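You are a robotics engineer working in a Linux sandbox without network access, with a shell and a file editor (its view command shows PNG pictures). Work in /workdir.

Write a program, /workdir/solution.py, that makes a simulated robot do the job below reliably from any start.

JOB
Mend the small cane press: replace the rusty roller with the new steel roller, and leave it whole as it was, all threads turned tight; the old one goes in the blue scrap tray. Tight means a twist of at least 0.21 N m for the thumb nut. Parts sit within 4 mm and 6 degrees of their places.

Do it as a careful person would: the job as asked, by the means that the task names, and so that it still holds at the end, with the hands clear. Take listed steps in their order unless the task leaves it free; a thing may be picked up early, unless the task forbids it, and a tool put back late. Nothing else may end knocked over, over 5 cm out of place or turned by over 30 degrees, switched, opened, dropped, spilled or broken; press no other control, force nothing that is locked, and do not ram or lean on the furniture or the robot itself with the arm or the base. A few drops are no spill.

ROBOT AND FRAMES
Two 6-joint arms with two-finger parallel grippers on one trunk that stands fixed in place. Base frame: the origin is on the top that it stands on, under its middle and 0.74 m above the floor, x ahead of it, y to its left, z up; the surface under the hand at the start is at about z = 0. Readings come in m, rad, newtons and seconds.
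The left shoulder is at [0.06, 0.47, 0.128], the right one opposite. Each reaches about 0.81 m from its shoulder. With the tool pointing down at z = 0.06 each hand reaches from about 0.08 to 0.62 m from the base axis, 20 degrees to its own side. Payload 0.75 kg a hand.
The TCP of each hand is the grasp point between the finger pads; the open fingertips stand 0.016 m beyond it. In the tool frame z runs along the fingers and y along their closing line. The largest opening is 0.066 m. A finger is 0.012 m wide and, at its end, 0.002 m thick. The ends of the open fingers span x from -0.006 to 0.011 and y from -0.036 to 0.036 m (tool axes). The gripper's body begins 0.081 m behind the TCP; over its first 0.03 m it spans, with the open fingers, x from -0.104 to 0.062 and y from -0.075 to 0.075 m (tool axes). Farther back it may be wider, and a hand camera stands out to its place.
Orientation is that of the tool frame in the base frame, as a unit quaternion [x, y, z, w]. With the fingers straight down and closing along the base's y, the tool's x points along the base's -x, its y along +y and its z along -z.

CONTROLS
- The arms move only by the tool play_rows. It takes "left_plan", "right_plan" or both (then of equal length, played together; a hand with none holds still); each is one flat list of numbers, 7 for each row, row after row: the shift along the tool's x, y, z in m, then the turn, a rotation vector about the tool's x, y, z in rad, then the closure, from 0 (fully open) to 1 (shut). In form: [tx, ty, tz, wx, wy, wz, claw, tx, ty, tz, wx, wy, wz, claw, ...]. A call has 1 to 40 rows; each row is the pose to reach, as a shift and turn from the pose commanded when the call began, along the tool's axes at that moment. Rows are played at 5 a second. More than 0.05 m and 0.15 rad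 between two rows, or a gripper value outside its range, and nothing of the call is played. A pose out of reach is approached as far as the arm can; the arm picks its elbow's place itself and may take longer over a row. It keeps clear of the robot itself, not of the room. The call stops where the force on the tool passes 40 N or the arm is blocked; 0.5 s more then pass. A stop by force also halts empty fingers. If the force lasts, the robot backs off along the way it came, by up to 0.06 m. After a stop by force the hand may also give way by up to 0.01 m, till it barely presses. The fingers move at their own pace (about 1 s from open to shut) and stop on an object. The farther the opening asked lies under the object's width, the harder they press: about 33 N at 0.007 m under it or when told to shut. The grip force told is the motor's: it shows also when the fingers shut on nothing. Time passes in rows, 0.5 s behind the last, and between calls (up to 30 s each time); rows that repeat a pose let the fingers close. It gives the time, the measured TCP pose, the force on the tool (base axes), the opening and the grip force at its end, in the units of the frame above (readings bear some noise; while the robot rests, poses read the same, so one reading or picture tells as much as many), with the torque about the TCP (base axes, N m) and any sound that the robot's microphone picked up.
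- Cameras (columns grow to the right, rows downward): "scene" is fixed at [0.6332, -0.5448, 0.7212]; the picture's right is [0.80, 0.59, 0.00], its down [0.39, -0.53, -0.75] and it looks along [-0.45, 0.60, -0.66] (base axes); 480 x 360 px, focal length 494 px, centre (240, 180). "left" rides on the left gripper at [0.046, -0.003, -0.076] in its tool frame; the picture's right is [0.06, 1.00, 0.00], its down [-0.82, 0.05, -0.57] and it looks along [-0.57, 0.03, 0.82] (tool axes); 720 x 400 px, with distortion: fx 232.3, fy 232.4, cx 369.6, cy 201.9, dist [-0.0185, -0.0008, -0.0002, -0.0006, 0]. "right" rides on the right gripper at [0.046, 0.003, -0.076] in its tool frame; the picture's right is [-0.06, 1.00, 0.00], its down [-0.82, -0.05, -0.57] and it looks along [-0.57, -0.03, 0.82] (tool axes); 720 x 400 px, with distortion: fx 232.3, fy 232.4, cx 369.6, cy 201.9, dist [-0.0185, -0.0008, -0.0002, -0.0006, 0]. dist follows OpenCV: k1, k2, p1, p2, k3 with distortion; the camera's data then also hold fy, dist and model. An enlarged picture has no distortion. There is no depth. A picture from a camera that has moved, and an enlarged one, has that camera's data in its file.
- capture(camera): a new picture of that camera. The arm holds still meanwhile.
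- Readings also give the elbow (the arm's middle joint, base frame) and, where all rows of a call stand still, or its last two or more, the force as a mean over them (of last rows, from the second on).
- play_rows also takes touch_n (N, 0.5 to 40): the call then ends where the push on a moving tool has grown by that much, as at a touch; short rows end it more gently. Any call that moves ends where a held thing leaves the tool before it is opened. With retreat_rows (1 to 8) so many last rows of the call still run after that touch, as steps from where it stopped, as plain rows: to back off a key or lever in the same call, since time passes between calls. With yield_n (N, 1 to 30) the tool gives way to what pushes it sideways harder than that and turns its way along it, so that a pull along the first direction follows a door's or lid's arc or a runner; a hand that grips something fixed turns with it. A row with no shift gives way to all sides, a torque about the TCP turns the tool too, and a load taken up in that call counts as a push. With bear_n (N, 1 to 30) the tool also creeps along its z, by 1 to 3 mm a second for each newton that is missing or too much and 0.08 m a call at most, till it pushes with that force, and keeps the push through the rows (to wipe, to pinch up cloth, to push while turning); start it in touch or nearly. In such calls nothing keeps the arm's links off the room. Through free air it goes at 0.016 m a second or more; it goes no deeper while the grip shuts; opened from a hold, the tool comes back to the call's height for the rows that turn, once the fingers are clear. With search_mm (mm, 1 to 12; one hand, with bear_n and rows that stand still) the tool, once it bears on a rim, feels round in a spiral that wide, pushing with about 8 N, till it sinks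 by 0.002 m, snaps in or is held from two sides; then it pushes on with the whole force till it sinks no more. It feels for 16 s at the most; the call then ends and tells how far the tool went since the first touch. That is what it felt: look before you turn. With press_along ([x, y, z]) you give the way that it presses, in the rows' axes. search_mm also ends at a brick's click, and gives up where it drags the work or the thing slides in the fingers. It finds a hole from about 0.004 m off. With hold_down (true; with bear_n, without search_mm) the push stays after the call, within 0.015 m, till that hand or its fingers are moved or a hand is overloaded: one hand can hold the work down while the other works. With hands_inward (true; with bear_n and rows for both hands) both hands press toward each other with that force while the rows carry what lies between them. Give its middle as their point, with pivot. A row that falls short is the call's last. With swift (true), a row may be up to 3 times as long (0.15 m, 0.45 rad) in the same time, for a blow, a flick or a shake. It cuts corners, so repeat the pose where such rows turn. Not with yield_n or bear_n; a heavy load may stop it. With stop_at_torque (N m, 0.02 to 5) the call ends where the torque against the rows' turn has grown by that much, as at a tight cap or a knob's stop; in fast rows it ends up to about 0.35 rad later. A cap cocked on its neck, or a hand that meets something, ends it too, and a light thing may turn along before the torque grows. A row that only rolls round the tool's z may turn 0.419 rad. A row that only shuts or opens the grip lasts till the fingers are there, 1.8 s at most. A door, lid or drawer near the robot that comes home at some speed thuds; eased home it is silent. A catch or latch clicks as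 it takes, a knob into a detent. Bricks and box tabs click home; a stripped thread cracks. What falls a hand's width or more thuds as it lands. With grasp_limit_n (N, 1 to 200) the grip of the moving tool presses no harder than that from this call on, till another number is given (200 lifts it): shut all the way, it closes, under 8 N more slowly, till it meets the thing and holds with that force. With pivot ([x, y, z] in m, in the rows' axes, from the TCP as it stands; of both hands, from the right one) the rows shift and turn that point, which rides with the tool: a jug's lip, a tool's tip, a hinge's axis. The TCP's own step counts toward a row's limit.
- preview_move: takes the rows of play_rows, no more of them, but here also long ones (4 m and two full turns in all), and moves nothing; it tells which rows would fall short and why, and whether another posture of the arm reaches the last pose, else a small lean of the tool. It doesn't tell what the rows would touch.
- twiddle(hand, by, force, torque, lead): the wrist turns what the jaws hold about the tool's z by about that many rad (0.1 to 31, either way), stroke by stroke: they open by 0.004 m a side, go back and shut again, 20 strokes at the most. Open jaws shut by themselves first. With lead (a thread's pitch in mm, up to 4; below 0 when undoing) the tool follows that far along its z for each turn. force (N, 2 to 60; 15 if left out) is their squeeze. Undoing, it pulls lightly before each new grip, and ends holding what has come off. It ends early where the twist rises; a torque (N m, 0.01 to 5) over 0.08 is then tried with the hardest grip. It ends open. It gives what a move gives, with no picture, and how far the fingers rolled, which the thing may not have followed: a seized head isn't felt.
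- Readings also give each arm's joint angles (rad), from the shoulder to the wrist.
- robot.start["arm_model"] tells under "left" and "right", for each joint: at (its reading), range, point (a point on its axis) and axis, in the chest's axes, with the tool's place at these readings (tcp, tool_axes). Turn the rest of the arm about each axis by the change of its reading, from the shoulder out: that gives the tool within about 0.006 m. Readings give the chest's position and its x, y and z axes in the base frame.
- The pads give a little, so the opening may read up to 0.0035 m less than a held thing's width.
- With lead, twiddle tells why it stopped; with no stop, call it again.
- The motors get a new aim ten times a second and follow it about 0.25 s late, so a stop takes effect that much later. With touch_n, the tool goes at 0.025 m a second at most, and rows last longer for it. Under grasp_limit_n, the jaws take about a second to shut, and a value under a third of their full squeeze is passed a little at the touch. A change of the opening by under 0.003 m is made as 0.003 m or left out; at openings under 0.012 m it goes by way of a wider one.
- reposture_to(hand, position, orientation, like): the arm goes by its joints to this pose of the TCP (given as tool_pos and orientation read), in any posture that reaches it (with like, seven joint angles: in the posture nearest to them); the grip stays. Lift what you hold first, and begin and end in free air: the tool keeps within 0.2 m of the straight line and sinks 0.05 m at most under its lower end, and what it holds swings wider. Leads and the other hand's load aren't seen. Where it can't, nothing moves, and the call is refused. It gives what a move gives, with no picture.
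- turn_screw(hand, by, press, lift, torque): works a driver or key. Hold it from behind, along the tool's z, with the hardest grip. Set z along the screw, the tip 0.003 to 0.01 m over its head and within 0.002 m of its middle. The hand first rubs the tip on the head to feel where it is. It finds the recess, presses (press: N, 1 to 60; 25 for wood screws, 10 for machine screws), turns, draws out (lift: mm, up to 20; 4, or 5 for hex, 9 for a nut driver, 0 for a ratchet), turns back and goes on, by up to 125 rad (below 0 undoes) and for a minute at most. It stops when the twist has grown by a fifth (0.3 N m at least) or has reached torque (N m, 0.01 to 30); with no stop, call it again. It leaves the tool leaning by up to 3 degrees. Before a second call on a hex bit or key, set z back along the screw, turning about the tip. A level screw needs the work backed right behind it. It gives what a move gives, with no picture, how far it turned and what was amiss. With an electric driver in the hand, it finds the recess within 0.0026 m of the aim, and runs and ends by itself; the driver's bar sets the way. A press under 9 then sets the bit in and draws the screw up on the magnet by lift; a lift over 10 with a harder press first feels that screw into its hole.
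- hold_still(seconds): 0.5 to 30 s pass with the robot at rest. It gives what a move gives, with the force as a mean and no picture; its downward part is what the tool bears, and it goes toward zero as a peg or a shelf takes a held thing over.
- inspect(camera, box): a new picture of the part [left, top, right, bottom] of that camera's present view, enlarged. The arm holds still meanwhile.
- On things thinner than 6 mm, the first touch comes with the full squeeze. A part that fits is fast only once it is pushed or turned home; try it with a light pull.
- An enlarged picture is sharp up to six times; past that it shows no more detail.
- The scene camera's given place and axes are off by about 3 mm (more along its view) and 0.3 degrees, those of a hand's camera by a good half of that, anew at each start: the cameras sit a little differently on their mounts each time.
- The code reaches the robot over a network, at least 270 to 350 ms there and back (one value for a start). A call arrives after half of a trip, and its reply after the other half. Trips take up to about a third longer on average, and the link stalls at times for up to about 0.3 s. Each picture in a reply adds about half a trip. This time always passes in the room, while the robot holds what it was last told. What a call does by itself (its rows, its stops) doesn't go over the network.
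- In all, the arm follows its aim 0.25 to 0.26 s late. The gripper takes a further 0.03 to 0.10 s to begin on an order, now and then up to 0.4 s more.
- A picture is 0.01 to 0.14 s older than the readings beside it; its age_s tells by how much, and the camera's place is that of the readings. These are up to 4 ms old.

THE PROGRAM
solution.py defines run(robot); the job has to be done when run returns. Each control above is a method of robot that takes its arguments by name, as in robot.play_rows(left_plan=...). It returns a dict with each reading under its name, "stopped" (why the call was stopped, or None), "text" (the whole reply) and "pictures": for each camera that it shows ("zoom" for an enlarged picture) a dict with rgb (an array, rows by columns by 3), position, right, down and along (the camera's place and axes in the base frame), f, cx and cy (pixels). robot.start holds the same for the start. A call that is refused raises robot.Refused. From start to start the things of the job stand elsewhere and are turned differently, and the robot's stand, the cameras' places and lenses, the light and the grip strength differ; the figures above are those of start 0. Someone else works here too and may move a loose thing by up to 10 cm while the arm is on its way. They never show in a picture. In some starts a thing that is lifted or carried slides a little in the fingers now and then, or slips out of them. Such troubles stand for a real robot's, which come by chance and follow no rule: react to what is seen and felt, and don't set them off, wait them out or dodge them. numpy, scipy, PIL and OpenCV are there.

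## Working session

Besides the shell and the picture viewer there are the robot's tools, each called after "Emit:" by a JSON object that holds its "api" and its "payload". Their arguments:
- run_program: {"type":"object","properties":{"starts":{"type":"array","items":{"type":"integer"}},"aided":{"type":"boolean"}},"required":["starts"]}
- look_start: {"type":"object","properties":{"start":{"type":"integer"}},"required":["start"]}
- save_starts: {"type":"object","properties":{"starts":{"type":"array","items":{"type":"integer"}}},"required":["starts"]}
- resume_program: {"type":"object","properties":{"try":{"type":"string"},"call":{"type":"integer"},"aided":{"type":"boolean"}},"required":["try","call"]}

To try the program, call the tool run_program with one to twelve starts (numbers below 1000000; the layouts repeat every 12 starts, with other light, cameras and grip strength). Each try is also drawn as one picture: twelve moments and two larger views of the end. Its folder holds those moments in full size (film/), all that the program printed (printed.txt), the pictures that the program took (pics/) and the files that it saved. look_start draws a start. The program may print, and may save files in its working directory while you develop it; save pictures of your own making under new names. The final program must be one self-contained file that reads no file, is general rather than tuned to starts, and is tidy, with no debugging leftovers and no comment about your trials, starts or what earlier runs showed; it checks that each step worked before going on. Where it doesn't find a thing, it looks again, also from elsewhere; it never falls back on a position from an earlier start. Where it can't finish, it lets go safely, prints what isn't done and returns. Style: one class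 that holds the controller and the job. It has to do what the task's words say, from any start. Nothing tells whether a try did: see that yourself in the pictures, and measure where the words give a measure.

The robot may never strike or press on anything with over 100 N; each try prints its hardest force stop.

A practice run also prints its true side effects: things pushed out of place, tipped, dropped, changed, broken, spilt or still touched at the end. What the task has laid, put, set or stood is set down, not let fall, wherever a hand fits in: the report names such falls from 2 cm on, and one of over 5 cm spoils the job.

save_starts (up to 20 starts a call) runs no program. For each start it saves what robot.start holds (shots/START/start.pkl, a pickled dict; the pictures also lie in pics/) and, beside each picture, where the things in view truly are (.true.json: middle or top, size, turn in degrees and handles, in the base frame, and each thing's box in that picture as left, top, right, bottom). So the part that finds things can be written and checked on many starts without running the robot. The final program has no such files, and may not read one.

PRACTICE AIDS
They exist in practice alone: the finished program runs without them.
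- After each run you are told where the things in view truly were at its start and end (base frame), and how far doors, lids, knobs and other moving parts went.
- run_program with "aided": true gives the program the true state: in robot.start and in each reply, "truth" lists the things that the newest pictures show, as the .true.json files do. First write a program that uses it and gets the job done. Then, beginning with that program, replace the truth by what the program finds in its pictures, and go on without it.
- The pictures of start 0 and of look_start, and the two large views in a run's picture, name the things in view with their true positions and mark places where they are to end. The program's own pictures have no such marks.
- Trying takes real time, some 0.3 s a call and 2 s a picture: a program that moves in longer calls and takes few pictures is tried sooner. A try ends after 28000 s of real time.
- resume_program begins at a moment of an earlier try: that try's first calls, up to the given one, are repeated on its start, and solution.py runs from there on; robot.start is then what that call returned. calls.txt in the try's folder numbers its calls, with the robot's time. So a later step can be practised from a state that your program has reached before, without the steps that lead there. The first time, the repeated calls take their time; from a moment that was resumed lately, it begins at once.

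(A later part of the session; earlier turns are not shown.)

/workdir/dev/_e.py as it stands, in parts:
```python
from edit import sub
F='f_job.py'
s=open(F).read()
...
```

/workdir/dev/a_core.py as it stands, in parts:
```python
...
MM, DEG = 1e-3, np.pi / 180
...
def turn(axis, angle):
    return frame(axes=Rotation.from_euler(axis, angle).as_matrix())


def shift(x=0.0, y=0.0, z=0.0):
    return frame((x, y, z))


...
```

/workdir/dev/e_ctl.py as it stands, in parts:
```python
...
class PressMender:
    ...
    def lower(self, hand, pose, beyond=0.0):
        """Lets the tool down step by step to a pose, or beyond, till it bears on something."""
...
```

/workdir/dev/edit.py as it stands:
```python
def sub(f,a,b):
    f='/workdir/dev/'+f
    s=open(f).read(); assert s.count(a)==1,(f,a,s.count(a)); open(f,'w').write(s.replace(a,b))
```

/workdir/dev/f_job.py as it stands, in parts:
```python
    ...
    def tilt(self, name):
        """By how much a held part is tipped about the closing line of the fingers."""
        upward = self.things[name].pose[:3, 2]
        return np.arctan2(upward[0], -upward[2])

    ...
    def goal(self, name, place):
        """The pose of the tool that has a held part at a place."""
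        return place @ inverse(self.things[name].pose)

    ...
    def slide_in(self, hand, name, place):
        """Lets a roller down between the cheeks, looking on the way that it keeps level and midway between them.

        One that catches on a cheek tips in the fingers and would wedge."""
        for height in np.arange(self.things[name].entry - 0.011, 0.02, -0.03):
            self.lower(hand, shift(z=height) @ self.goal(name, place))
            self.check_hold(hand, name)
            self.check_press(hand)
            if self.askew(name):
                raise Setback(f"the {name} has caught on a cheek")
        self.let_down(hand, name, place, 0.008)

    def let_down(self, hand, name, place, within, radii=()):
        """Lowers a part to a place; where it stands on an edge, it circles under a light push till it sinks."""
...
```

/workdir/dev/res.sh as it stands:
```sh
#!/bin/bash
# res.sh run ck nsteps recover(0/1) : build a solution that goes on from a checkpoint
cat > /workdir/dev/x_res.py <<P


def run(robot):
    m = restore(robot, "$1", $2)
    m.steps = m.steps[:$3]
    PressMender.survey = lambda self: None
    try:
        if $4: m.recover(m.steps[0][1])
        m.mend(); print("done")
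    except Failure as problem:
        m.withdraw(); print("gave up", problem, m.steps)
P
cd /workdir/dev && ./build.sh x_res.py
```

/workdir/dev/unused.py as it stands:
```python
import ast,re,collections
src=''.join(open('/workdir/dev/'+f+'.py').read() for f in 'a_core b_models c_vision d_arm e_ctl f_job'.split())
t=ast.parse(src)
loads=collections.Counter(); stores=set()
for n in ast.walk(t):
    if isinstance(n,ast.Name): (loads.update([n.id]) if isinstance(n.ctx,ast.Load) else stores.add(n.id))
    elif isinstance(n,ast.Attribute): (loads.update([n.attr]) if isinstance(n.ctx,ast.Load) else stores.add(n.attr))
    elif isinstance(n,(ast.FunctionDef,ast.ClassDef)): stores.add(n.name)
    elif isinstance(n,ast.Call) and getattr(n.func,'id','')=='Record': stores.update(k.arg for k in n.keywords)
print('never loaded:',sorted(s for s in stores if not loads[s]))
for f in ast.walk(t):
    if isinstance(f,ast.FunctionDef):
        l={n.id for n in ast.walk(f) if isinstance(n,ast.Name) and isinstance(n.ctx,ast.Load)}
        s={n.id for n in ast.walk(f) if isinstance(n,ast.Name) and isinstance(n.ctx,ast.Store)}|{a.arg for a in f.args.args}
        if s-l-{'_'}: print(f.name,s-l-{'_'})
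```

```bash
cd /workdir/runs && sed 's/  */ /g; s/\[ /[/g; s/ change \[[^n]*now/ now/; s/play right . to //; s/gap [0-9.]* //' 040_start1097/trace.txt | awk '{n=substr($1,2)+0} n>=498&&n<=545' | cut -c1-135
```

```text
[498] [0. 3.5 164.8] miss [0.7 -0.4 0.1] [0.1 0.1 -0.2] F [-1.2, -2.7, -3.8] at [0.4 2.8 164.7]
[499] [0. 3.5 159.7] miss [-0.2 1.4 -1.3] [0.2 -0.1 -0.2] F [0.3, 0.9, -2.1] at [-1.4 3.7 161. ]
[500] [0.7 3.4 155.3] miss [0.6 -2.2 -2.4] [0.2 -0.1 -0.1] F [-0.7, 1.4, 0.9] at [2.9 2.7 157.7]
[501] [-0.7 3.8 151.2] miss [0.5 -2.6 -2.9] [0.2 -0.1 -0.2] F [0.5, 1.7, 0.1] at [1.9 3.2 154.1]
[502] [-1.7 3.9 146.9] miss [0.8 -1.8 -2.6] [0.1 -0.2 -0.1] F [0.2, 3.4, 0.6] at [0.2 3. 149.4]
[503] held new roller fit 0.89 least 0.88 n 5 now [-2.1 0. -5.2] tilt -2.8 at [0.1 -1. 153.2] T[0 2 152]/90/0
[504] press right ok fit 0.87 len 387 change [0.9 0.4 1.5] [-0.1 0.1 0.1]
[505] [-0. 3.5 142.4] miss [0.9 -1.7 -1.4] [0.1 -0.2 0.2] F [-0.1, 2.2, -1.6] at [1.7 2.5 143.8]
[506] [-0.9 4. 138.1] miss [1.3 -1.5 -3.5] [0.1 -0.2 0.2] F [0.5, 2.4, 0.8] at [0.6 2.5 141.5]
[507] [-1.2 4.5 134.4] miss [2.1 -1.7 -4.5] [0.1 -0.2 0.3] F [0.6, 2.3, -0.5] at [0.5 2.2 138.9]
[508] [-1.4 5.1 130.6] miss [0.9 -1.2 -3.9] [0.1 -0. 0.4] F [1.1, 1.2, -0.3] at [-0.3 4. 134.4]
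[509] [-1.3 4.9 125.9] miss [0.3 -0.6 -4. ] [0. -0.1 -0.2] F [-0.1, 2.5, -0.3] at [-0.8 4.4 129.9]
[510] [-0.9 4.4 121.1] miss [-0.3 -0.4 -4.1] [0. -0.1 -0.1] F [0.7, 1.8, 0.9] at [-0.5 4.5 125.3]
[511] [-0.7 3.9 116.3] miss [-0.1 0.1 -3.9] [0. -0.1 -0.1] F [0.3, 1.9, -0.2] at [-0.8 3.8 120.2]
[512] [-0.3 3.8 113.8] miss [0.4 -1.3 -4.1] [0.1 0. 0.1] F [0.7, 2.5, 0.3] at [1. 3.2 117.8]
[513] held new roller fit 0.87 least 0.86 n 5 now [-2.1 0. -5.2] tilt -2.8 at [0.8 -0.9 122.1] T[1 3 121]/90/0
[514] press right ok fit 0.89 len 843 change [0.7 -0.1 1.1] [-0. 0.1 0. ]
[515] [0. 3.5 111.7] miss [-0.4 -0.9 -3.2] [0.1 -0.3 -0.2] F [-0.8, 2.8, -0.2] at [0.9 3.8 115. ]
[516] [-0.5 3.3 108.3] miss [0.2 -1.3 -3.5] [0.1 -0.3 -0.2] F [0.1, 2.0, -0.5] at [0.9 3. 111.9]
[517] [-0.9 3.6 104.3] miss [-0.1 -1.5 -5. ] [0.1 -0.4 -0.1] F [0.4, 2.0, 0.6] at [0.6 3.4 109.3]
[518] [-1.2 3.6 100.5] miss [0.6 -1.6 -4.5] [0.1 -0.4 -0. ] F [0.8, 1.1, -0.2] at [0.4 2.8 104.9]
[519] [-1.4 3.9 95.8] miss [0. -2. -4.4] [0.1 -0.4 -0. ] F [0.9, 2.3, -0.3] at [0.6 3.7 100.2]
[520] [-1.7 3.8 91. ] miss [-0.2 -2. -5.1] [0.1 -0.4 -0.1] F [1.5, 2.3, -0.5] at [0.4 3.8 96.1]
[521] [-1.9 3.7 86.4] miss [-0.6 -2.4 -4.8] [0.1 -0.4 -0. ] F [0.6, 2.7, 0.4] at [0.6 4. 91.3]
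[522] [-2.1 3.4 83. ] miss [-0.6 -2.5 -4.6] [0.2 -0.4 -0. ] F [1.6, 2.7, -0.6] at [0.3 3.8 87.6]
[523] held new roller fit 0.89 least 0.87 n 5 now [-2.1 0.1 -5.2] tilt -3.4 at [0.4 -0.3 91.7] T[0 4 91]/90/0
[524] press right ok fit 0.68 len 537 change [0.6 0.3 0.8] [-0. 0.1 -0. ]
[525] [0.1 3.5 81.5] miss [-1.1 -0.4 -3.9] [-0. -0.1 0.1] F [-1.0, 3.6, -0.4] at [0.4 4.4 85.5]
[526] [-0.1 3. 78.5] miss [-0.6 -0.6 -4.1] [-0.1 -0.2 0.1] F [-0.4, 2.8, 0.1] at [0.5 3.4 82.7]
[527] [-0.4 3.1 74.6] miss [-1.4 -0.7 -5.6] [-0.1 -0.3 0. ] F [0.8, 3.5, 0.8] at [0.3 4.1 80.3]
[528] [-0.5 2.8 70.9] miss [-0.8 -0.7 -4.8] [0. -0.2 0. ] F [0.6, 2.7, 0.8] at [0.2 3.3 75.8]
[529] [-0.6 2.9 66.2] miss [-0.9 -1.1 -5.1] [0.1 -0.3 0.1] F [0.5, 2.7, 0.2] at [0.6 3.5 71.3]
[530] [-0.8 2.9 61.4] miss [-1.4 -1.4 -8.7] [0.2 -0.5 0.1] F [1.2, 5.0, 8.9] at [0.6 3.7 70.2]
[531] held new roller fit 0.77 least 0.42 n 25 now [-2.2 0.1 -5.1] tilt -3.3 at [0.4 -0.5 74.4] T[0 4 74]/90/1
[532] ended new roller 8.4 [0.4 -0.5 74.4] T[0 4 74]/90/1
[532] SETBACK the new roller does not go down to its place T[0 4 74]/90/1
[532] checkpoint setback t=1026 cpu 16
[534] play right 18 to [0.5 3.2 210. ] miss [1. -0.5 0.4] [-0.2 0.4 -0.1] F [-0.7, -0.4, -12.7] at [0.9 2.2 209.6]
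[535] held new roller fit 0.86 least 0.86 n 5 now [-2.1 -0. -5.1] tilt -2.2 at [0.9 -1.8 214. ] T[1 2 214]/90/1
[536] [0.9 2.4 235. ] miss [0.8 0.1 -1.1] [0.2 -0.3 -0.1] F [-3.6, -15.1, -12.4] at [0.8 1.5 236.1]
[537] [90.3 -35.8 235. ] miss [2.3 -1.7 -4.4] [-0.2 -0.9 0. ] F [-7.8, -14.5, -14.2] at [92. -38.1 239.4]
[538] press right ok fit 0.87 len 685 change [-0.2 -0.3 0.1] [-0. -0. -0.]
[539] [-0. 3.4 235. ] miss [-0.7 0.6 -2.4] [0.2 0. -0.2] F [-2.9, -14.7, -12.2] at [-0.6 4. 237.4]
[540] [-0. 3.4 175.8] miss [-3.2 -0.7 -2.1] [0.4 -0.4 0.5] F [1.3, 4.4, -0.4] at [0.6 6.5 178. ]
[541] held new roller fit 0.83 least 0.83 n 5 now [-2.1 0. -5.1] tilt -2.2 at [0.7 2.3 181.9] T[1 6 182]/90/1
[542] [-0. 3.4 164.8] miss [0.8 0.7 2.5] [0.1 0.4 0.1] F [0.5, 5.3, -0.6] at [-0.7 2.7 162.2]
[543] [-0. 3.4 164.8] miss [1. 0.8 1.1] [-0. 0.4 -0. ] F [0.0, -2.6, -12.0] at [-0.8 2.4 163.6]
[544] [-0. 3.4 164.8] miss [0.2 0.3 0.5] [0. -0. -0.] F [0.2, 3.1, -8.6] at [-0.3 3.2 164.3]
[545] [-0. 3.4 159.3] miss [-0.8 -0.5 -1.3] [0.1 -0.3 0. ] F [0.1, 1.3, 0.3] at [0.5 4.2 160.6]
```

```bash
cd /workdir/runs && sed 's/  */ /g; s/\[ /[/g; s/ change \[[^n]*now/ now/; s/play right . to //; s/gap [0-9.]* //' 040_start1097/trace.txt | awk '{n=substr($1,2)+0} n>=566&&n<=580' | cut -c1-135; cd ../dev && python3 - <<'E'
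from edit import sub
sub('f_job.py','''        One that catches on a cheek tips in the fingers and would wedge."""
''','''        One that catches on a cheek tips in the fingers and would wedge. A hand that leans to keep it level may come
        down on a cheek itself, and is then set more upright."""
''')
sub('f_job.py','''        self.let_down(hand, name, place, 0.008)
''','''        self.lower(hand, shift(z=0.003) @ self.goal(name, place))
        if (self.place(name) - place)[2, 3] > 0.005:
            upright = self.goal(name, place) @ turn("y", -np.clip(self.tilt(name), -3.5 * DEG, 3.5 * DEG))
            place = upright @ self.things[name].pose
        self.let_down(hand, name, place, 0.008)
''')
E
./res.sh 036_start1097 483 1 1 && echo built
```

```text
[566] [0.1 0.9 85.8] miss [-3. 0.4 -4.2] [0.3 -0.3 -0. ] F [0.7, 1.9, 0.8] at [-0.3 3.7 90.1]
[567] held new roller fit 0.92 least 0.87 n 5 now [-2.1 0. -5.2] tilt -2.0 at [-0.1 -0.4 93.9] T[0 4 94]/90/1
[568] press right ok fit 0.66 len 635 change [0.4 0.2 0.7] [-0. 0.1 0. ]
[569] [0. 3.4 84. ] miss [0. 0.3 -2.5] [0.3 -0.3 0. ] F [-0.6, -2.7, -1.6] at [-0.3 3.3 86.5]
[570] [0.2 3.4 80.2] miss [-0.7 0.4 -2.4] [0.2 -0. 0.1] F [-0.9, -6.9, -3.7] at [-0.2 4. 82.6]
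[571] [0.3 3.1 75.8] miss [-2.3 0. -4.6] [0.4 -0.1 0.1] F [0.7, -2.1, -0.1] at [0.2 5.3 80.5]
[572] [0.2 2.2 72.2] miss [-3. -0.2 -5.2] [0.5 -0.4 0. ] F [1.6, 2.4, -0.8] at [0.4 4.9 77.5]
[573] [-0. 1.4 68.2] miss [-3.6 -0.2 -6. ] [0.5 -0.5 0. ] F [0.7, 1.5, 4.2] at [0.2 4.8 74.4]
[574] [-0.1 0.9 64.2] miss [-3.1 -0.3 -4.7] [0.6 -0.5 0.1] F [1.3, 2.8, 1.7] at [0.1 3.8 69. ]
[575] [-0.2 0.9 59. ] miss [-3.8 -0.7 -9.3] [0.6 -0.6 -0. ] F [3.6, 11.5, 15.6] at [0.5 4.3 68.4]
[576] ended new roller 6.6 [0.4 0.2 72.6] T[0 4 72]/90/4
[579] play right 12 to [-0.2 4.3 209.4] miss [-1. 2.7 -5.1] [0.2 -0.6 -0.2] F [0.9, -0.9, -6.9] at [-3. 5.1 214.5]
[580] press right ok fit 0.67 len 2150 change [-0.1 0.3 -0.1] [0. -0. -0.]
built
```

Emit:
{"api": "resume_program", "payload": {"try": "036_start1097", "call": 483, "aided": true}}

```text
start 1097: the program ran to its end; ended at 1052 s after 60 calls; force stops 0; side effects: none; picture: runs/041_start1097/film.png
truly, at the start (base frame, m): new steel roller middle [0.144, -0.251, 0.036], turned 93.0 degrees; dark top roller middle [0.17, -0.047, 0.116], turned 90.0 degrees; press bridge middle [0.17, -0.05, 0.15], turned 90.0 degrees; thumb nut middle [0.194, -0.108, 0.162], turned 90.0 degrees; thumb nut middle [0.146, 0.008, 0.162], turned 90.0 degrees; rusty roller middle [0.17, -0.047, 0.066], turned 90.0 degrees; blue scrap tray inside top [0.229, 0.263, 0.004], turned 105.0 degrees; blue scrap tray middle [0.229, 0.263, 0.018], turned 105.0 degrees; roller rest middle [0.067, -0.261, 0.021], turned 93.0 degrees
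truly, at the end (base frame, m): new steel roller middle [0.17, -0.045, 0.066], turned 90.0 degrees; dark top roller middle [0.066, -0.255, 0.038], turned 93.0 degrees; press bridge middle [0.288, -0.049, 0.026], turned 90.0 degrees; thumb nut middle [0.275, -0.176, 0.012], turned 30.0 degrees; thumb nut middle [0.276, 0.077, 0.012], turned 61.0 degrees; rusty roller middle [0.232, 0.262, 0.027], turned 105.0 degrees; blue scrap tray inside top [0.229, 0.263, 0.004], turned 105.0 degrees; blue scrap tray middle [0.229, 0.263, 0.018], turned 105.0 degrees; roller rest middle [0.067, -0.261, 0.021], turned 93.0 degrees
done
```

```bash
cd /workdir/dev && ls && wc -l a_core.py b_models.py c_vision.py d_arm.py e_ctl.py f_job.py && cat build.sh && awk 'length>120{print FILENAME": "FNR}' a_core.py b_models.py c_vision.py d_arm.py e_ctl.py f_job.py; python3 unused.py
```

```text
P_press.pkl
_e.py
a_core.py
b_models.py
ba0.py
base0.py
build.sh
c_vision.py
d_arm.py
e_ctl.py
edit.py
f_job.py
fitgeo.py
fitrest.py
geo0.py
geo1.py
geo2.py
groups.pkl
kin.py
mont.py
off.py
old
res.sh
show.sh
t1.py
t10.py
t11.py
t12.py
t13.py
t14.py
t15.py
t16.py
t17.py
t18.py
t19.py
t2.py
t20.py
t21.py
t22.py
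t23.py
t24.py
t25.py
t26.py
t27.py
t28.py
t29.py
t3.py
t30.py
t31.py
t32.py
t33.py
t34.py
t35.py
t36.py
t37.py
t38.py
t39.py
t4.py
t40.py
t41.py
t42.py
t5.py
t6.py
t7.py
t8.py
t9.py
unused.py
util.py
vis0.py
x_both.py
x_depth.py
x_exp.py
x_look.py
x_move.py
x_none.py
x_nut.py
x_res.py
x_slip.py
z_debug.py
  126 a_core.py
  131 b_models.py
  268 c_vision.py
   90 d_arm.py
  372 e_ctl.py
  553 f_job.py
 1540 total
#!/bin/bash
cd /workdir/dev; cat a_core.py b_models.py c_vision.py d_arm.py e_ctl.py $(ls f_*.py 2>/dev/null) z_debug.py "$@" > ../solution.py; python3 -m py_compile ../solution.py
never loaded: ['_', '__init__']
```

```bash
cd /workdir/dev && cat f_job.py
```

```text
    def check_hold(self, hand, name):
        """Measures how a part sits in the fingers."""
        if self.slipped(hand, name):
            raise Setback(f"the {name} has slipped out of the fingers")
        thing, view = self.things[name], self.look_at(hand, name, 0.012)
        to_tool, others, fits = self.arms[hand].to_tool, self.hiding(view, name), []
        for slide, tilt in ((0, 2), (0, 7), (12, 0), (0, 14), (24, 0), (0, 24)):
            guesses = [to_tool @ at(way * slide, 0, 0) @ turn("y", way * tilt * DEG) @ thing.pose for way in (1, -1)]
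            fits += [locate(view, body, guess, spread(to_tool, *thing.play), others)
                     for guess in guesses for body in (thing.shape, thing.unpainted)]
            found = max(filter(None, fits), key=lambda found: found.fit + found.least, default=None)
            if found and found.fit > (0.72 if thing.paint == STEEL else 0.6) and found.least > 0.5:
                break
        found = found and locate(view, thing.shape, found.pose, spread(to_tool, 0.3, 0.3), others, 300)
        thing.measured = bool(found and found.fit > 0.4 and found.least > 0.3)
        if thing.measured:
            thing.pose = inverse(to_tool) @ found.pose

    def slipped(self, hand, name):
        return self.gap(hand) < self.things[name].width - 0.006

    def tilt(self, name):
        """By how much a held part is tipped about the closing line of the fingers."""
        upward = self.things[name].pose[:3, 2]
        return np.arctan2(upward[0], -upward[2])

    def askew(self, name, share=1.0):
        """Whether a part sits so badly in the fingers that it takes more than a share of its leeway."""
        thing = self.things[name]
        slide, tilt = abs(thing.pose[0, 3] / MM - thing.grip[1]), abs(self.tilt(name) / DEG)
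        return not thing.measured or slide > share * thing.leeway[0] or tilt > share * thing.leeway[1]

    # ------------------------------------------------------------ finding things

    def find_from_afar(self, name):
        """Whether the fixed camera finds the press, the tray or the rest; the press also shows how it stands."""
        for hand in HANDS:
            self.go_home(hand)
        found = self.scan(self.look("scene"), name, (0, -0.42), (0.42, 0.42))
        if found:
            self.note(name, "table", level(found.place, height=0))
            found = self.sight(self.look_at("scene", name, 0.01), name, [self.place(name)], (4, 4, 0.3), (0.1, 0.1, 2))
        if not found or found.fit < 0.45:
            return False
        self.note_seen(name, "table", level(found.place, height=0))
        if name == "press":
            self.scene_camera = self.place(name) @ inverse(found.place) @ self.scene_camera
        return True

    def survey(self):
        """Finds the press, the tray and the rest, and chooses where the nuts and the bridge are to wait."""
        for name in ("press", "tray", "rest"):
            self.things[name].lost = not self.find_from_afar(name)
        whole = self.look("scene")
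        bare, inside = on_table(whole, whole.bare, TABLE)
        bare = cv2.morphologyEx(np.uint8((bare > 0.5) & inside), cv2.MORPH_CLOSE, np.ones((3, 3), np.uint8))
        self.bare = cv2.distanceTransform(np.pad(bare, 1), cv2.DIST_L2, 5)[1:-1, 1:-1] * CELL
        self.seek_lost(self.working)
        for hand, name, x, y in PARKING:
            self.parking[name] = self.free_place(hand, name, self.place("press") @ at(x, y, 0))

    def calibrate(self, hand):
        """Learns the faults of an arm by looking at the press from several sides."""
        side, press, seen = SIDE[hand], self.place("press"), 0
        self.go_home(hand)
        self.set_fingers(hand, OPENING)
        self.find_fingers(hand)
        for (x, y, z), facing in (((0, 90, 255), 90), ((60, 80, 230), 130), ((-20, 80, 230), 50), ((0, 130, 225), 90)):
            self.approach(hand, hand_pose((press @ at(x, y * side, z))[:3, 3], -side * facing * DEG))
            seen += self.check_press(hand)
        if seen < 2:
            self.things["press"].lost = True
            raise Setback(f"the {hand} hand does not see the press")
        self.arms[hand].calibrated = True

    def note_seen(self, name, base, place):
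        """Notes a thing where it is seen, trimmed to the way it must rest there."""
        thing = self.things[name]
        if base in ("table", "tray") and thing.kind != "fixture":
            x, y, _ = apply(inverse(self.place("tray")), place[:3, 3])
            base = "tray" if abs(x) < 0.06 and abs(y) < 0.095 else "table"
        if base != "press" and place[2, 2] > np.cos(15 * DEG):
            place = level(place, np.eye(4) if base == "rest" else thing.lies[0])
        self.note(name, base, place)
        thing.lost = False
        if base == "press":
            x, y, height = np.maximum((thing.pose - thing.seat)[:3, 3], (-1, -1, 0))
            if thing.kind == "nut":
                thing.pose = shift(z=height) @ thing.seat
            elif np.linalg.norm((x, y, height)) < 0.0035 and thing.pose[2, 2] > np.cos(3 * DEG):
                thing.pose = thing.seat

    def sight_on(self, view, name, base, poses):
        """The best fit of a thing near some poses on a base, which leaves it more or less free.

        The rest looks much the same when shifted by the spacing of its blocks, so these poses are tried as well."""
        millimetres = {"press": (0.3, 1.5, 2.5), "rest": (2, 3, 0.7)}.get(base, (6, 6, 1.5))
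        degrees = (1.5, 0.3, 0.5) if base == "press" else (0.3, 0.3, 3)
        mirroring = base == "press" and self.things[name].paint == STEEL
        poses = [pose @ at(x, 0, 0) for pose in poses for x in ((0, -BLOCKS, BLOCKS) if name == "rest" else (0,))]
        found = self.sight(view, name, [self.place(base) @ pose for pose in poses], millimetres, degrees, mirroring)
        return None if found and base == "table" and found.least < (0.2 if name == "tray" else 0.3) else found

    def spot(self, hand, name):
        """Brings the place of a thing, and of the base that it is on, up to date as the hand's camera sees them."""
        thing = self.things[name]
        if name == "press":
            self.check_press(hand)
            return
        if thing.base != "table":
            self.spot(hand, thing.base)
        found = self.sight_on(self.look_at(hand, name, 0.015), name, thing.base, [thing.pose])
        if not found:
            for missing in {name, thing.base} - {"table", "press"}:
                self.things[missing].lost = True
            raise Setback(f"the {name} is not where it was")
        strayed = np.linalg.norm((found.place - self.place(name))[:2, 3])
        self.note_seen(name, thing.base, found.place)
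        if strayed > 0.012:
            raise Setback(f"the {name} has moved")

    def haunts(self, name):
        """The bases and poses there, other than the table, that a thing may have fallen back to."""
        thing = self.things[name]
        if thing.kind != "fixture":
            yield "press", [shift(z=height) @ thing.seat for height in np.arange(0, thing.entry, 0.007)]
        if thing.kind == "roller":
            yield "rest", [at(x, 0, thing.notch[2, 3] / MM) for x in (-78, -39, 0, 39, 78)]

    def find_around(self, hand, name, centre):
        """Whether a thing is found from above a point of the table."""
        reach = 0.13 + np.linalg.norm(self.things[name].shape.corners[:, :2], axis=1).max()
        self.hover(hand, hand_pose(centre, self.bearing(hand, frame(centre))), 0.09 if self.riders(hand) else 0)
        view = self.look(hand, widened(centre, reach))
        fits = [(base, self.sight_on(view, name, base, poses)) for base, poses in self.haunts(name)]
        fits.append(("table", self.scan(view, name, centre[:2] - 0.13, centre[:2] + 0.13)))
        for base, found in sorted((entry for entry in fits if entry[1]), key=lambda entry: -entry[1].merit):
            closer = self.look(hand, widened(apply(found.place, self.body(name).corners), 0.025))
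            found = self.sight_on(closer, name, base, [inverse(self.place(base)) @ found.place])
            if found and found.fit > 0.5:
                self.note_seen(name, base, found.place)
                return True
        return False

    def seek(self, hand, name):
        """Looks for a thing around where it last was, then all over the table, with each hand on its side."""
        last = self.place(name)
        if self.things[name].kind == "fixture" and self.find_from_afar(name):
            return
        last = np.array([0.2, 0, 0]) if last is None else last[:3, 3] * (1, 1, 0)
        centres = [last] + [np.array([x, y, 0]) for x in (0.16, 0.32) for y in (-0.36, -0.18, 0, 0.18, 0.36)]
        for seeker in (hand, other_hand(hand)) * 2:
            for centre in sorted(centres, key=lambda centre: np.linalg.norm(centre - last)):
                with suppress(Setback):
                    if centre[1] * SIDE[seeker] > -0.12 and self.find_around(seeker, name, centre):
                        return
        raise Failure(f"the {name} is not found")

    def seek_lost(self, hand):
        for name, thing in self.things.items():
            if thing.lost:
                self.seek(hand, name)

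    # ------------------------------------------------------------ choosing grips and places

    def room(self, pose, opening, *left_out):
        """How near the hand comes to other things on its way down to a pose."""
        points = apply(pose, hand_points(opening))
        points = np.vstack([points + (0, 0, height) for height in (0, 0.03, 0.06)])
        return min(clearance(body, place, points) for body, place in self.surroundings(*left_out))

    def ease(self, hand, pose, name, base):
        """How well a pose of the tool suits: it should be within reach, have room and roll the wrist little."""
        room = self.room(pose, self.things[name].width + 0.02, name) if base == "table" else 0
        roll = abs(wrap(self.bearing(hand, pose) - facing_of(pose)))
        return 300 * min(room, 0.01) - roll - 100 * (not self.reaches(hand, pose))

    def grips(self, name, leans=(0,)):
        """The poses, in its own frame, in which the tool can hold a part; they lean about the middle of the pads."""
        thing = self.things[name]
        count, middle = max(thing.symmetry, 2), np.multiply(thing.grip, MM) - (0, 0, PAD)
        return [turn("z", k * 2 * np.pi / count) @ hand_pose(middle, np.pi / 2, lean * DEG)
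                @ shift(z=-PAD if abs(lean) <= 90 else -2 * PAD) for lean in leans for k in range(count)]

    def best_grip(self, hand, name):
        """The easiest grip; a leaning one is second best, as the part then has to be gripped anew for fitting it."""
        thing, place, seat = self.things[name], self.place(name), self.place("press") @ self.things[name].seat

        def merit(grip):
            fitting = max(self.ease(hand, seat @ grip, name, "press"), -4) if thing.kind == "roller" else 0
            canted = abs((place @ grip)[2, 1])
            return self.ease(hand, place @ grip, name, thing.base) + 2 * fitting - 8 * (slant(grip) + canted)

        grips = self.grips(name)
        if thing.base == "table":
            grips = [grip for grip in self.grips(name, LEANS)
                     if slant(place @ grip) < STEEPEST and self.room(place @ grip, thing.width + 0.02, name) > -0.002]
        if not grips:
            thing.lost = True
            raise Setback(f"there is no room to grip the {name}")
        return max(grips, key=merit)

    def free_place(self, hand, name, wished):
        """The bare place nearest to a wished one where a part and the hand that sets it there have room."""
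        thing, spots = self.things[name], TABLE[::2, ::2].reshape(-1, 3)
        taken = self.surroundings(name)
        taken += [(self.things[other].shape, place) for other, place in self.parking.items() if other != name]
        for spot in spots[np.argsort(np.linalg.norm(spots - wished[:3, 3], axis=1))]:
            for yaw in (0, np.pi / 2):
                place = frame(spot) @ turn("z", heading(wished) + yaw) @ thing.lies[0]
                points = apply(place, thing.shape.corners)
                cells = np.round((points - TABLE[0, 0])[:, :2] / CELL).astype(int)
                cells = np.clip(cells, 0, np.array(self.bare.shape) - 1)
                if self.bare[tuple(cells.T)].min() < 0.018 or self.bare[tuple(cells.mean(0).astype(int))] < 0.045:
                    continue
                if min(clearance(body, pose, points) for body, pose in taken) > 0.018 and any(
                        self.reaches(hand, shift(z=0.06) @ place @ grip)
                        and self.room(place @ grip, thing.width + 0.02, name) > 0.01 for grip in self.grips(name)):
                    return place
        raise Setback(f"there is no room on the table for the {name}")

    # ------------------------------------------------------------ picking and placing

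    def check_grip(self, hand, name):
        if abs(self.gap(hand) - self.things[name].width) > 0.0035:
            self.things[name].lost = True
            raise Setback(f"the fingers did not close on the {name}")

    def pick(self, hand, name):
        thing, grip = self.things[name], self.best_grip(hand, name)
        in_slots = thing.kind == "roller" and thing.base == "press"
        self.set_fingers(hand, min(thing.width + 0.022, OPENING))
        self.hover(hand, self.place(name) @ grip)
        self.spot(hand, name)
        if thing.base == "press":
            self.move(hand, at_height(self.place(name) @ grip, max(self.place(name)[2, 3] + 0.07, 0.2)))
        self.move(hand, shift(z=0.05) @ self.place(name) @ grip, 0.02)
        self.spot(hand, name)
        pose = self.place(name) @ grip
        self.settle(hand, shift(z=0.043) @ pose, 0.002)
        self.move(hand, pose, 0.006)
        self.settle(hand, pose, 0.0015, 0.002)
        self.set_fingers(hand, 0)
        self.check_grip(hand, name)
        self.note(name, hand, self.place(name))
        thing.pose = frame(thing.pose[:3, 3] * (1, 0, 1), grip[:3, :3].T)
        if in_slots:
            self.draw_out(hand, name)
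        else:
            self.move(hand, shift(z=0.03) @ self.tool(hand), 0.006)
        self.lift(hand, 0.01)
        self.check_hold(hand, name)

    def draw_out(self, hand, name):
        """Raises a roller step by step midway between the cheeks; where it sticks, it is eased back and levelled."""
        thing, seat, lead = self.things[name], self.place("press") @ self.things[name].seat, np.zeros(3)
        for _ in range(30):
            height = (self.place(name) - seat)[2, 3]
            if height > thing.entry:
                return
            wanted = self.goal(name, shift(z=height + 0.009) @ seat)
            self.move(hand, shift(*lead) @ wanted, 0.005, touching=True)
            lead = self.next_lead(hand, wanted, lead, 0, 0.012)
            if -self.reading[hand + "_wrist_force"][2] > STICKING:
                self.move(hand, shift(z=-0.006) @ self.tool(hand), 0.005, touching=True)
                self.check_hold(hand, name)
                lead = np.zeros(3)
        raise Setback(f"the {name} sticks between the cheeks")

    def goal(self, name, place):
        """The pose of the tool that has a held part at a place."""
        return place @ inverse(self.things[name].pose)

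    def bring(self, hand, name, base, poses, entry):
        """Holds a part just above the easiest of some poses on a base, and returns that place."""
        pose = max(poses, key=lambda pose: self.ease(hand, self.goal(name, self.place(base) @ pose), name, base))
        goal, small = lambda: self.goal(name, self.place(base) @ pose), self.things[name].kind == "nut"
        self.hover(hand, goal(), 0 if base == "table" or small else 0.09)
        if base != "table":
            self.spot(hand, base)
        self.move(hand, at_height(goal(), CRUISE))
        self.move(hand, shift(z=entry + 0.016) @ goal(), 0.015)
        if base != "table" and small:
            self.spot(hand, base)
        self.check_hold(hand, name)
        if base == "press" and self.askew(name):
            raise Setback(f"the {name} has slid in the fingers")
        self.settle(hand, shift(z=entry + 0.005) @ goal(), {"press": 0.0008, "rest": 0.0012}.get(base, 0.003))
        return self.place(base) @ pose

    def slide_in(self, hand, name, place):
        """Lets a roller down between the cheeks, looking on the way that it keeps level and midway between them.

        One that catches on a cheek tips in the fingers and would wedge. A hand that leans to keep it level may come
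        down on a cheek itself, and is then set more upright."""
        for height in np.arange(self.things[name].entry - 0.011, 0.02, -0.03):
            self.lower(hand, shift(z=height) @ self.goal(name, place))
            self.check_hold(hand, name)
            self.check_press(hand)
            if self.askew(name):
                raise Setback(f"the {name} has caught on a cheek")
        self.lower(hand, shift(z=0.003) @ self.goal(name, place))
        if (self.place(name) - place)[2, 3] > 0.005:
            upright = self.goal(name, place) @ turn("y", -np.clip(self.tilt(name), -3.5 * DEG, 3.5 * DEG))
            place = upright @ self.things[name].pose
        self.let_down(hand, name, place, 0.008)

    def let_down(self, hand, name, place, within, radii=()):
        """Lowers a part to a place; where it stands on an edge, it circles under a light push till it sinks."""
        for radius in (0, *radii):
            if radius:
                pressing = at_height(self.goal(name, place), self.tool(hand)[2, 3] - 0.004)
                circle = [shift(radius * np.cos(a), radius * np.sin(a)) @ pressing for a in np.arange(12) * 40 * DEG]
                self.play(hand, circle + [pressing], touching=True)
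            self.lower(hand, self.goal(name, place), 0.004)
            if abs((self.place(name) - place)[2, 3]) > within:
                self.check_hold(hand, name)
            if (self.place(name) - place)[2, 3] < within:
                return
            if self.askew(name):
                break
        self.bare[np.linalg.norm(TABLE - place[:3, 3] * (1, 1, 0), axis=2) < 0.03] = 0
        raise Setback(f"the {name} does not go down to its place")

    def set_down(self, hand, name, base, poses, entry):
        thing, place = self.things[name], self.bring(hand, name, base, poses, entry)
        if base != "press":
            self.let_down(hand, name, place, 0.007 if base == "rest" else 0.005)
        elif thing.kind == "roller":
            self.slide_in(hand, name, place)
        else:
            self.let_down(hand, name, place, 0.003, (0.0015, 0.003, 0.0045))
        self.relax(hand)
        self.note(name, base, place if base in ("press", "rest") else self.place(name))
        self.set_fingers(hand, min(thing.width + 0.018, OPENING))
        self.lift(hand, 0.012)
        self.spot(hand, name)

    # ------------------------------------------------------------ the nuts

    def nut_grip(self, hand, name):
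        return hand_pose((self.place(name) @ at(*self.things[name].grip))[:3, 3], facing_of(self.tool(hand)))

    def reach_for_nut(self, hand, name, wrist):
        """Puts the open fingers around a nut on its stud."""
        above = shift(z=0.04) @ self.nut_grip(hand, name)
        self.set_fingers(hand, NUT_OPENING)
        self.approach(hand, hand_pose(above[:3, 3], self.bearing(hand, above)))
        self.spot(hand, name)
        self.roll_to(hand, wrist, NUT_OPENING)
        self.check_press(hand)
        self.settle(hand, shift(z=0.022) @ self.nut_grip(hand, name), 0.002)
        self.move(hand, self.nut_grip(hand, name), 0.008)

    def regrip_nut(self, hand, name, wrist):
        self.roll_to(hand, wrist, NUT_OPENING)
        self.settle(hand, self.nut_grip(hand, name), 0.0018, 0.0025)

    def turn_nut(self, hand, name, way, **options):
        """Turns the nut as far as the wrist goes, down for way 1 and up for -1; tells whether it was stopped."""
        thing, before = self.things[name], self.wrist(hand)
        stopped = self.roll_to(hand, way * ROLL, 0, **options)["stopped"]
        self.check_grip(hand, name)
        height = (thing.pose - thing.seat)[2, 3] - (self.wrist(hand) - before) / (2 * np.pi) * PITCH
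        thing.pose = shift(z=np.clip(height, 0, THREAD)) @ thing.seat
        return bool(stopped)

    def unscrew(self, hand, name):
        """Undoes a nut stroke by stroke, with a light pull after each, till it comes off."""
        thing = self.things[name]
        thing.tight = False
        self.reach_for_nut(hand, name, ROLL)
        for _ in range(12):
            self.regrip_nut(hand, name, ROLL)
            self.turn_nut(hand, name, -1)
            before = self.tool(hand)
            self.move(hand, shift(z=0.007) @ before, touching=True)
            if (self.tool(hand) - before)[2, 3] > 0.0035:
                break
            self.move(hand, before, touching=True)
        else:
            raise Setback(f"the {name} does not come off")
        thing.base, thing.pose = hand, turn("x", np.pi) @ inverse(at(*thing.grip))
        self.move(hand, shift(z=0.035) @ self.tool(hand), 0.008)
        self.check_hold(hand, name)
        self.roll_to(hand, 0, 0)

    def put_on_stud(self, hand, name):
        """Sets a nut on its stud and starts it on the thread."""
        thing = self.things[name]
        start = shift(z=THREAD) @ thing.seat
        poses = [start @ turn("z", k * 30 * DEG) for k in range(12)]
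        place = self.bring(hand, name, "press", poses, thing.entry - THREAD)
        self.let_down(hand, name, place, 0.003, (0.0015, 0.003, 0.0045))
        if (self.place(name) - place)[2, 3] < -0.003:
            raise Setback(f"the {name} has missed its stud")
        self.move(hand, shift(z=-0.002) @ self.tool(hand), touching=True)
        thing.base, thing.pose = "press", start
        self.turn_nut(hand, name, 1, pace=0.15, stop_at_torque=0.12)

    def tighten(self, hand, name):
        """Turns a nut that bears in small steps while reading the twist; returns the most that it took."""
        self.regrip_nut(hand, name, 0)
        self.set_fingers(hand, 0)
        twists, means = [0.2, 0.2], [0.2]
        while len(means) < 50 and 0.1 < means[-1] < TIGHTEN_TO:
            step = np.clip((TIGHTEN_TO - means[-1]) / 5, 0.012, 0.03)
            self.call("play_rows", **{hand + "_plan": [0, 0, 0, 0, 0, step, 1] * 3})
            twists.append(self.reading[hand + "_wrist_torque"][2])
            means.append(np.mean(twists[-3:]))
        self.call("play_rows", **{hand + "_plan": [0, 0, 0, 0, 0, 0, 1 - NUT_OPENING / OPENING] * 2})
        self.set_fingers(hand, NUT_OPENING)
        return max(means)

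    def screw_down(self, hand, name):
        """Runs a nut down its stud, tightens it, and looks whether it sits on the bridge."""
        thing = self.things[name]
        if self.gap(hand) > thing.width + 0.005 or self.working != hand:
            self.reach_for_nut(hand, name, -ROLL)
        for _ in range(12):
            self.regrip_nut(hand, name, -ROLL)
            if self.turn_nut(hand, name, 1, pace=0.15, stop_at_torque=0.12) and self.tighten(hand, name) > TIGHT:
                break
        else:
            raise Setback(f"the {name} does not get tight")
        self.move(hand, shift(z=0.04) @ self.tool(hand), 0.01)
        self.spot(hand, name)
        thing.tight = (thing.pose - thing.seat)[2, 3] < 0.002
        if not thing.tight:
            raise Setback(f"the {name} stands too high")

    # ------------------------------------------------------------ the job

    def take(self, hand, name):
        """Takes a part up; one that lies beyond the hand's reach is fetched by the other hand."""
        thing = self.things[name]
        if thing.base == "table" and not self.reaches(hand, self.place(name) @ self.best_grip(hand, name)):
            hand = other_hand(hand)
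        if not self.arms[hand].calibrated:
            self.calibrate(hand)
        if thing.kind == "nut" and thing.base == "press":
            self.unscrew(hand, name)
        else:
            self.pick(hand, name)

    def put(self, hand, name, base):
        thing = self.things[name]
        turns = [turn("z", k * 2 * np.pi / thing.symmetry) for k in range(thing.symmetry)]
        if base == "table":
            self.parking[name] = self.free_place(hand, name, self.parking.get(name, self.place(name)))
            ground = self.parking[name] @ inverse(thing.lies[0])
            lie = min((lie @ turned for lie in thing.lies for turned in turns),
                      key=lambda lie: max(slant(self.goal(name, lie)), STEEPEST))
            self.set_down(hand, name, base, [ground @ turned @ lie for turned in turns], 0)
        elif base == "rest":
            self.set_down(hand, name, base, [thing.notch], 0.014)
        elif base == "tray":
            lie = at(0, -3, 4) @ thing.lies[0]
            self.set_down(hand, name, base, [lie, turn("z", np.pi) @ lie], 0.035)
        elif thing.kind == "nut":
            self.put_on_stud(hand, name)
        else:
            self.set_down(hand, name, base, [thing.seat @ turned for turned in turns], thing.entry)

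    def is_on(self, name, base):
        """Whether a part is on a base, and in the press also whether it is in its seat or on its thread."""
        thing = self.things[name]
        if thing.base != base or base != "press":
            return thing.base == base
        if thing.kind == "nut":
            return (thing.pose - thing.seat)[2, 3] < THREAD + 0.002
        return np.allclose(thing.pose, thing.seat)

    def advance(self, hand, name, base):
        """Does the next thing that a part needs on its way to a base; tells whether nothing more is needed."""
        thing = self.things[name]
        self.seek_lost(hand)
        if thing.base in HANDS:
            ready = thing.base == hand and not (base == "press" and self.askew(name, 0.85))
            self.put(thing.base, name, base if ready else thing.shelf)
        elif not self.is_on(name, base):
            self.take(hand, name)
        elif thing.kind == "nut" and base == "press" and not thing.tight:
            self.screw_down(hand, name)
        else:
            return True
        return False

    def recover(self, name):
        """After a setback, finds out whether the part is still held and raises the hand."""
        thing, hand = self.things[name], self.working
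        self.send(hand, [self.joints(hand)] * 6, touching=True)
        if thing.base == hand and self.slipped(hand, name):
            self.note(name, "table", self.place(name))
            thing.lost = True
        if thing.base != hand:
            self.set_fingers(hand, min(max(self.gap(hand), thing.width) + 0.012, OPENING))
        self.lift(hand, 0.008)
        if thing.base == hand:
            self.check_hold(hand, name)

    def transfer(self, hand, name, base):
        """Takes a part to its place on a base, going on from whatever a setback has left."""
        setbacks, upset = [], False
        for _ in range(30):
            try:
                if upset:
                    self.recover(name)
                upset = False
                if self.advance(hand, name, base):
                    return
            except Setback as setback:
                setbacks.append(str(setback))
                upset = True
                if setbacks.count(setbacks[-1]) == setback.limit:
                    raise
        raise Failure(f"the {name} does not get to the {base}")

    def mend(self):
        self.survey()
        while self.steps:
            self.transfer(*self.steps[0])
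            self.steps.pop(0)
        for hand in HANDS:
            self.go_home(hand)

    def withdraw(self):
        """Sets down whatever is still held and takes the hands away."""
        for hand in (self.working, other_hand(self.working)):
            for name in self.riders(hand):
                for base in (self.things[name].shelf, "table"):
                    with suppress(Setback):
                        if self.things[name].base == hand:
                            self.lift(hand, 0.008)
                            self.put(hand, name, base)
            with suppress(Setback):
                if self.riders(hand):
                    self.lower(hand, at_height(self.tool(hand), 0.02))
            with suppress(Setback):
                self.set_fingers(hand, min(self.gap(hand) + 0.015, OPENING))
                self.go_home(hand)


def run(robot):
    mender = PressMender(robot)
    try:
        mender.mend()
        print("The press is mended and the rusty roller lies in the scrap tray.")
    except Exception as problem:
        left = [f"{name} to the {base}" for _, name, base in mender.steps] or ["hands away"]
        print(f"Gave up: {problem}. Not done: {', '.join(left)}.")
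        mender.withdraw()
```

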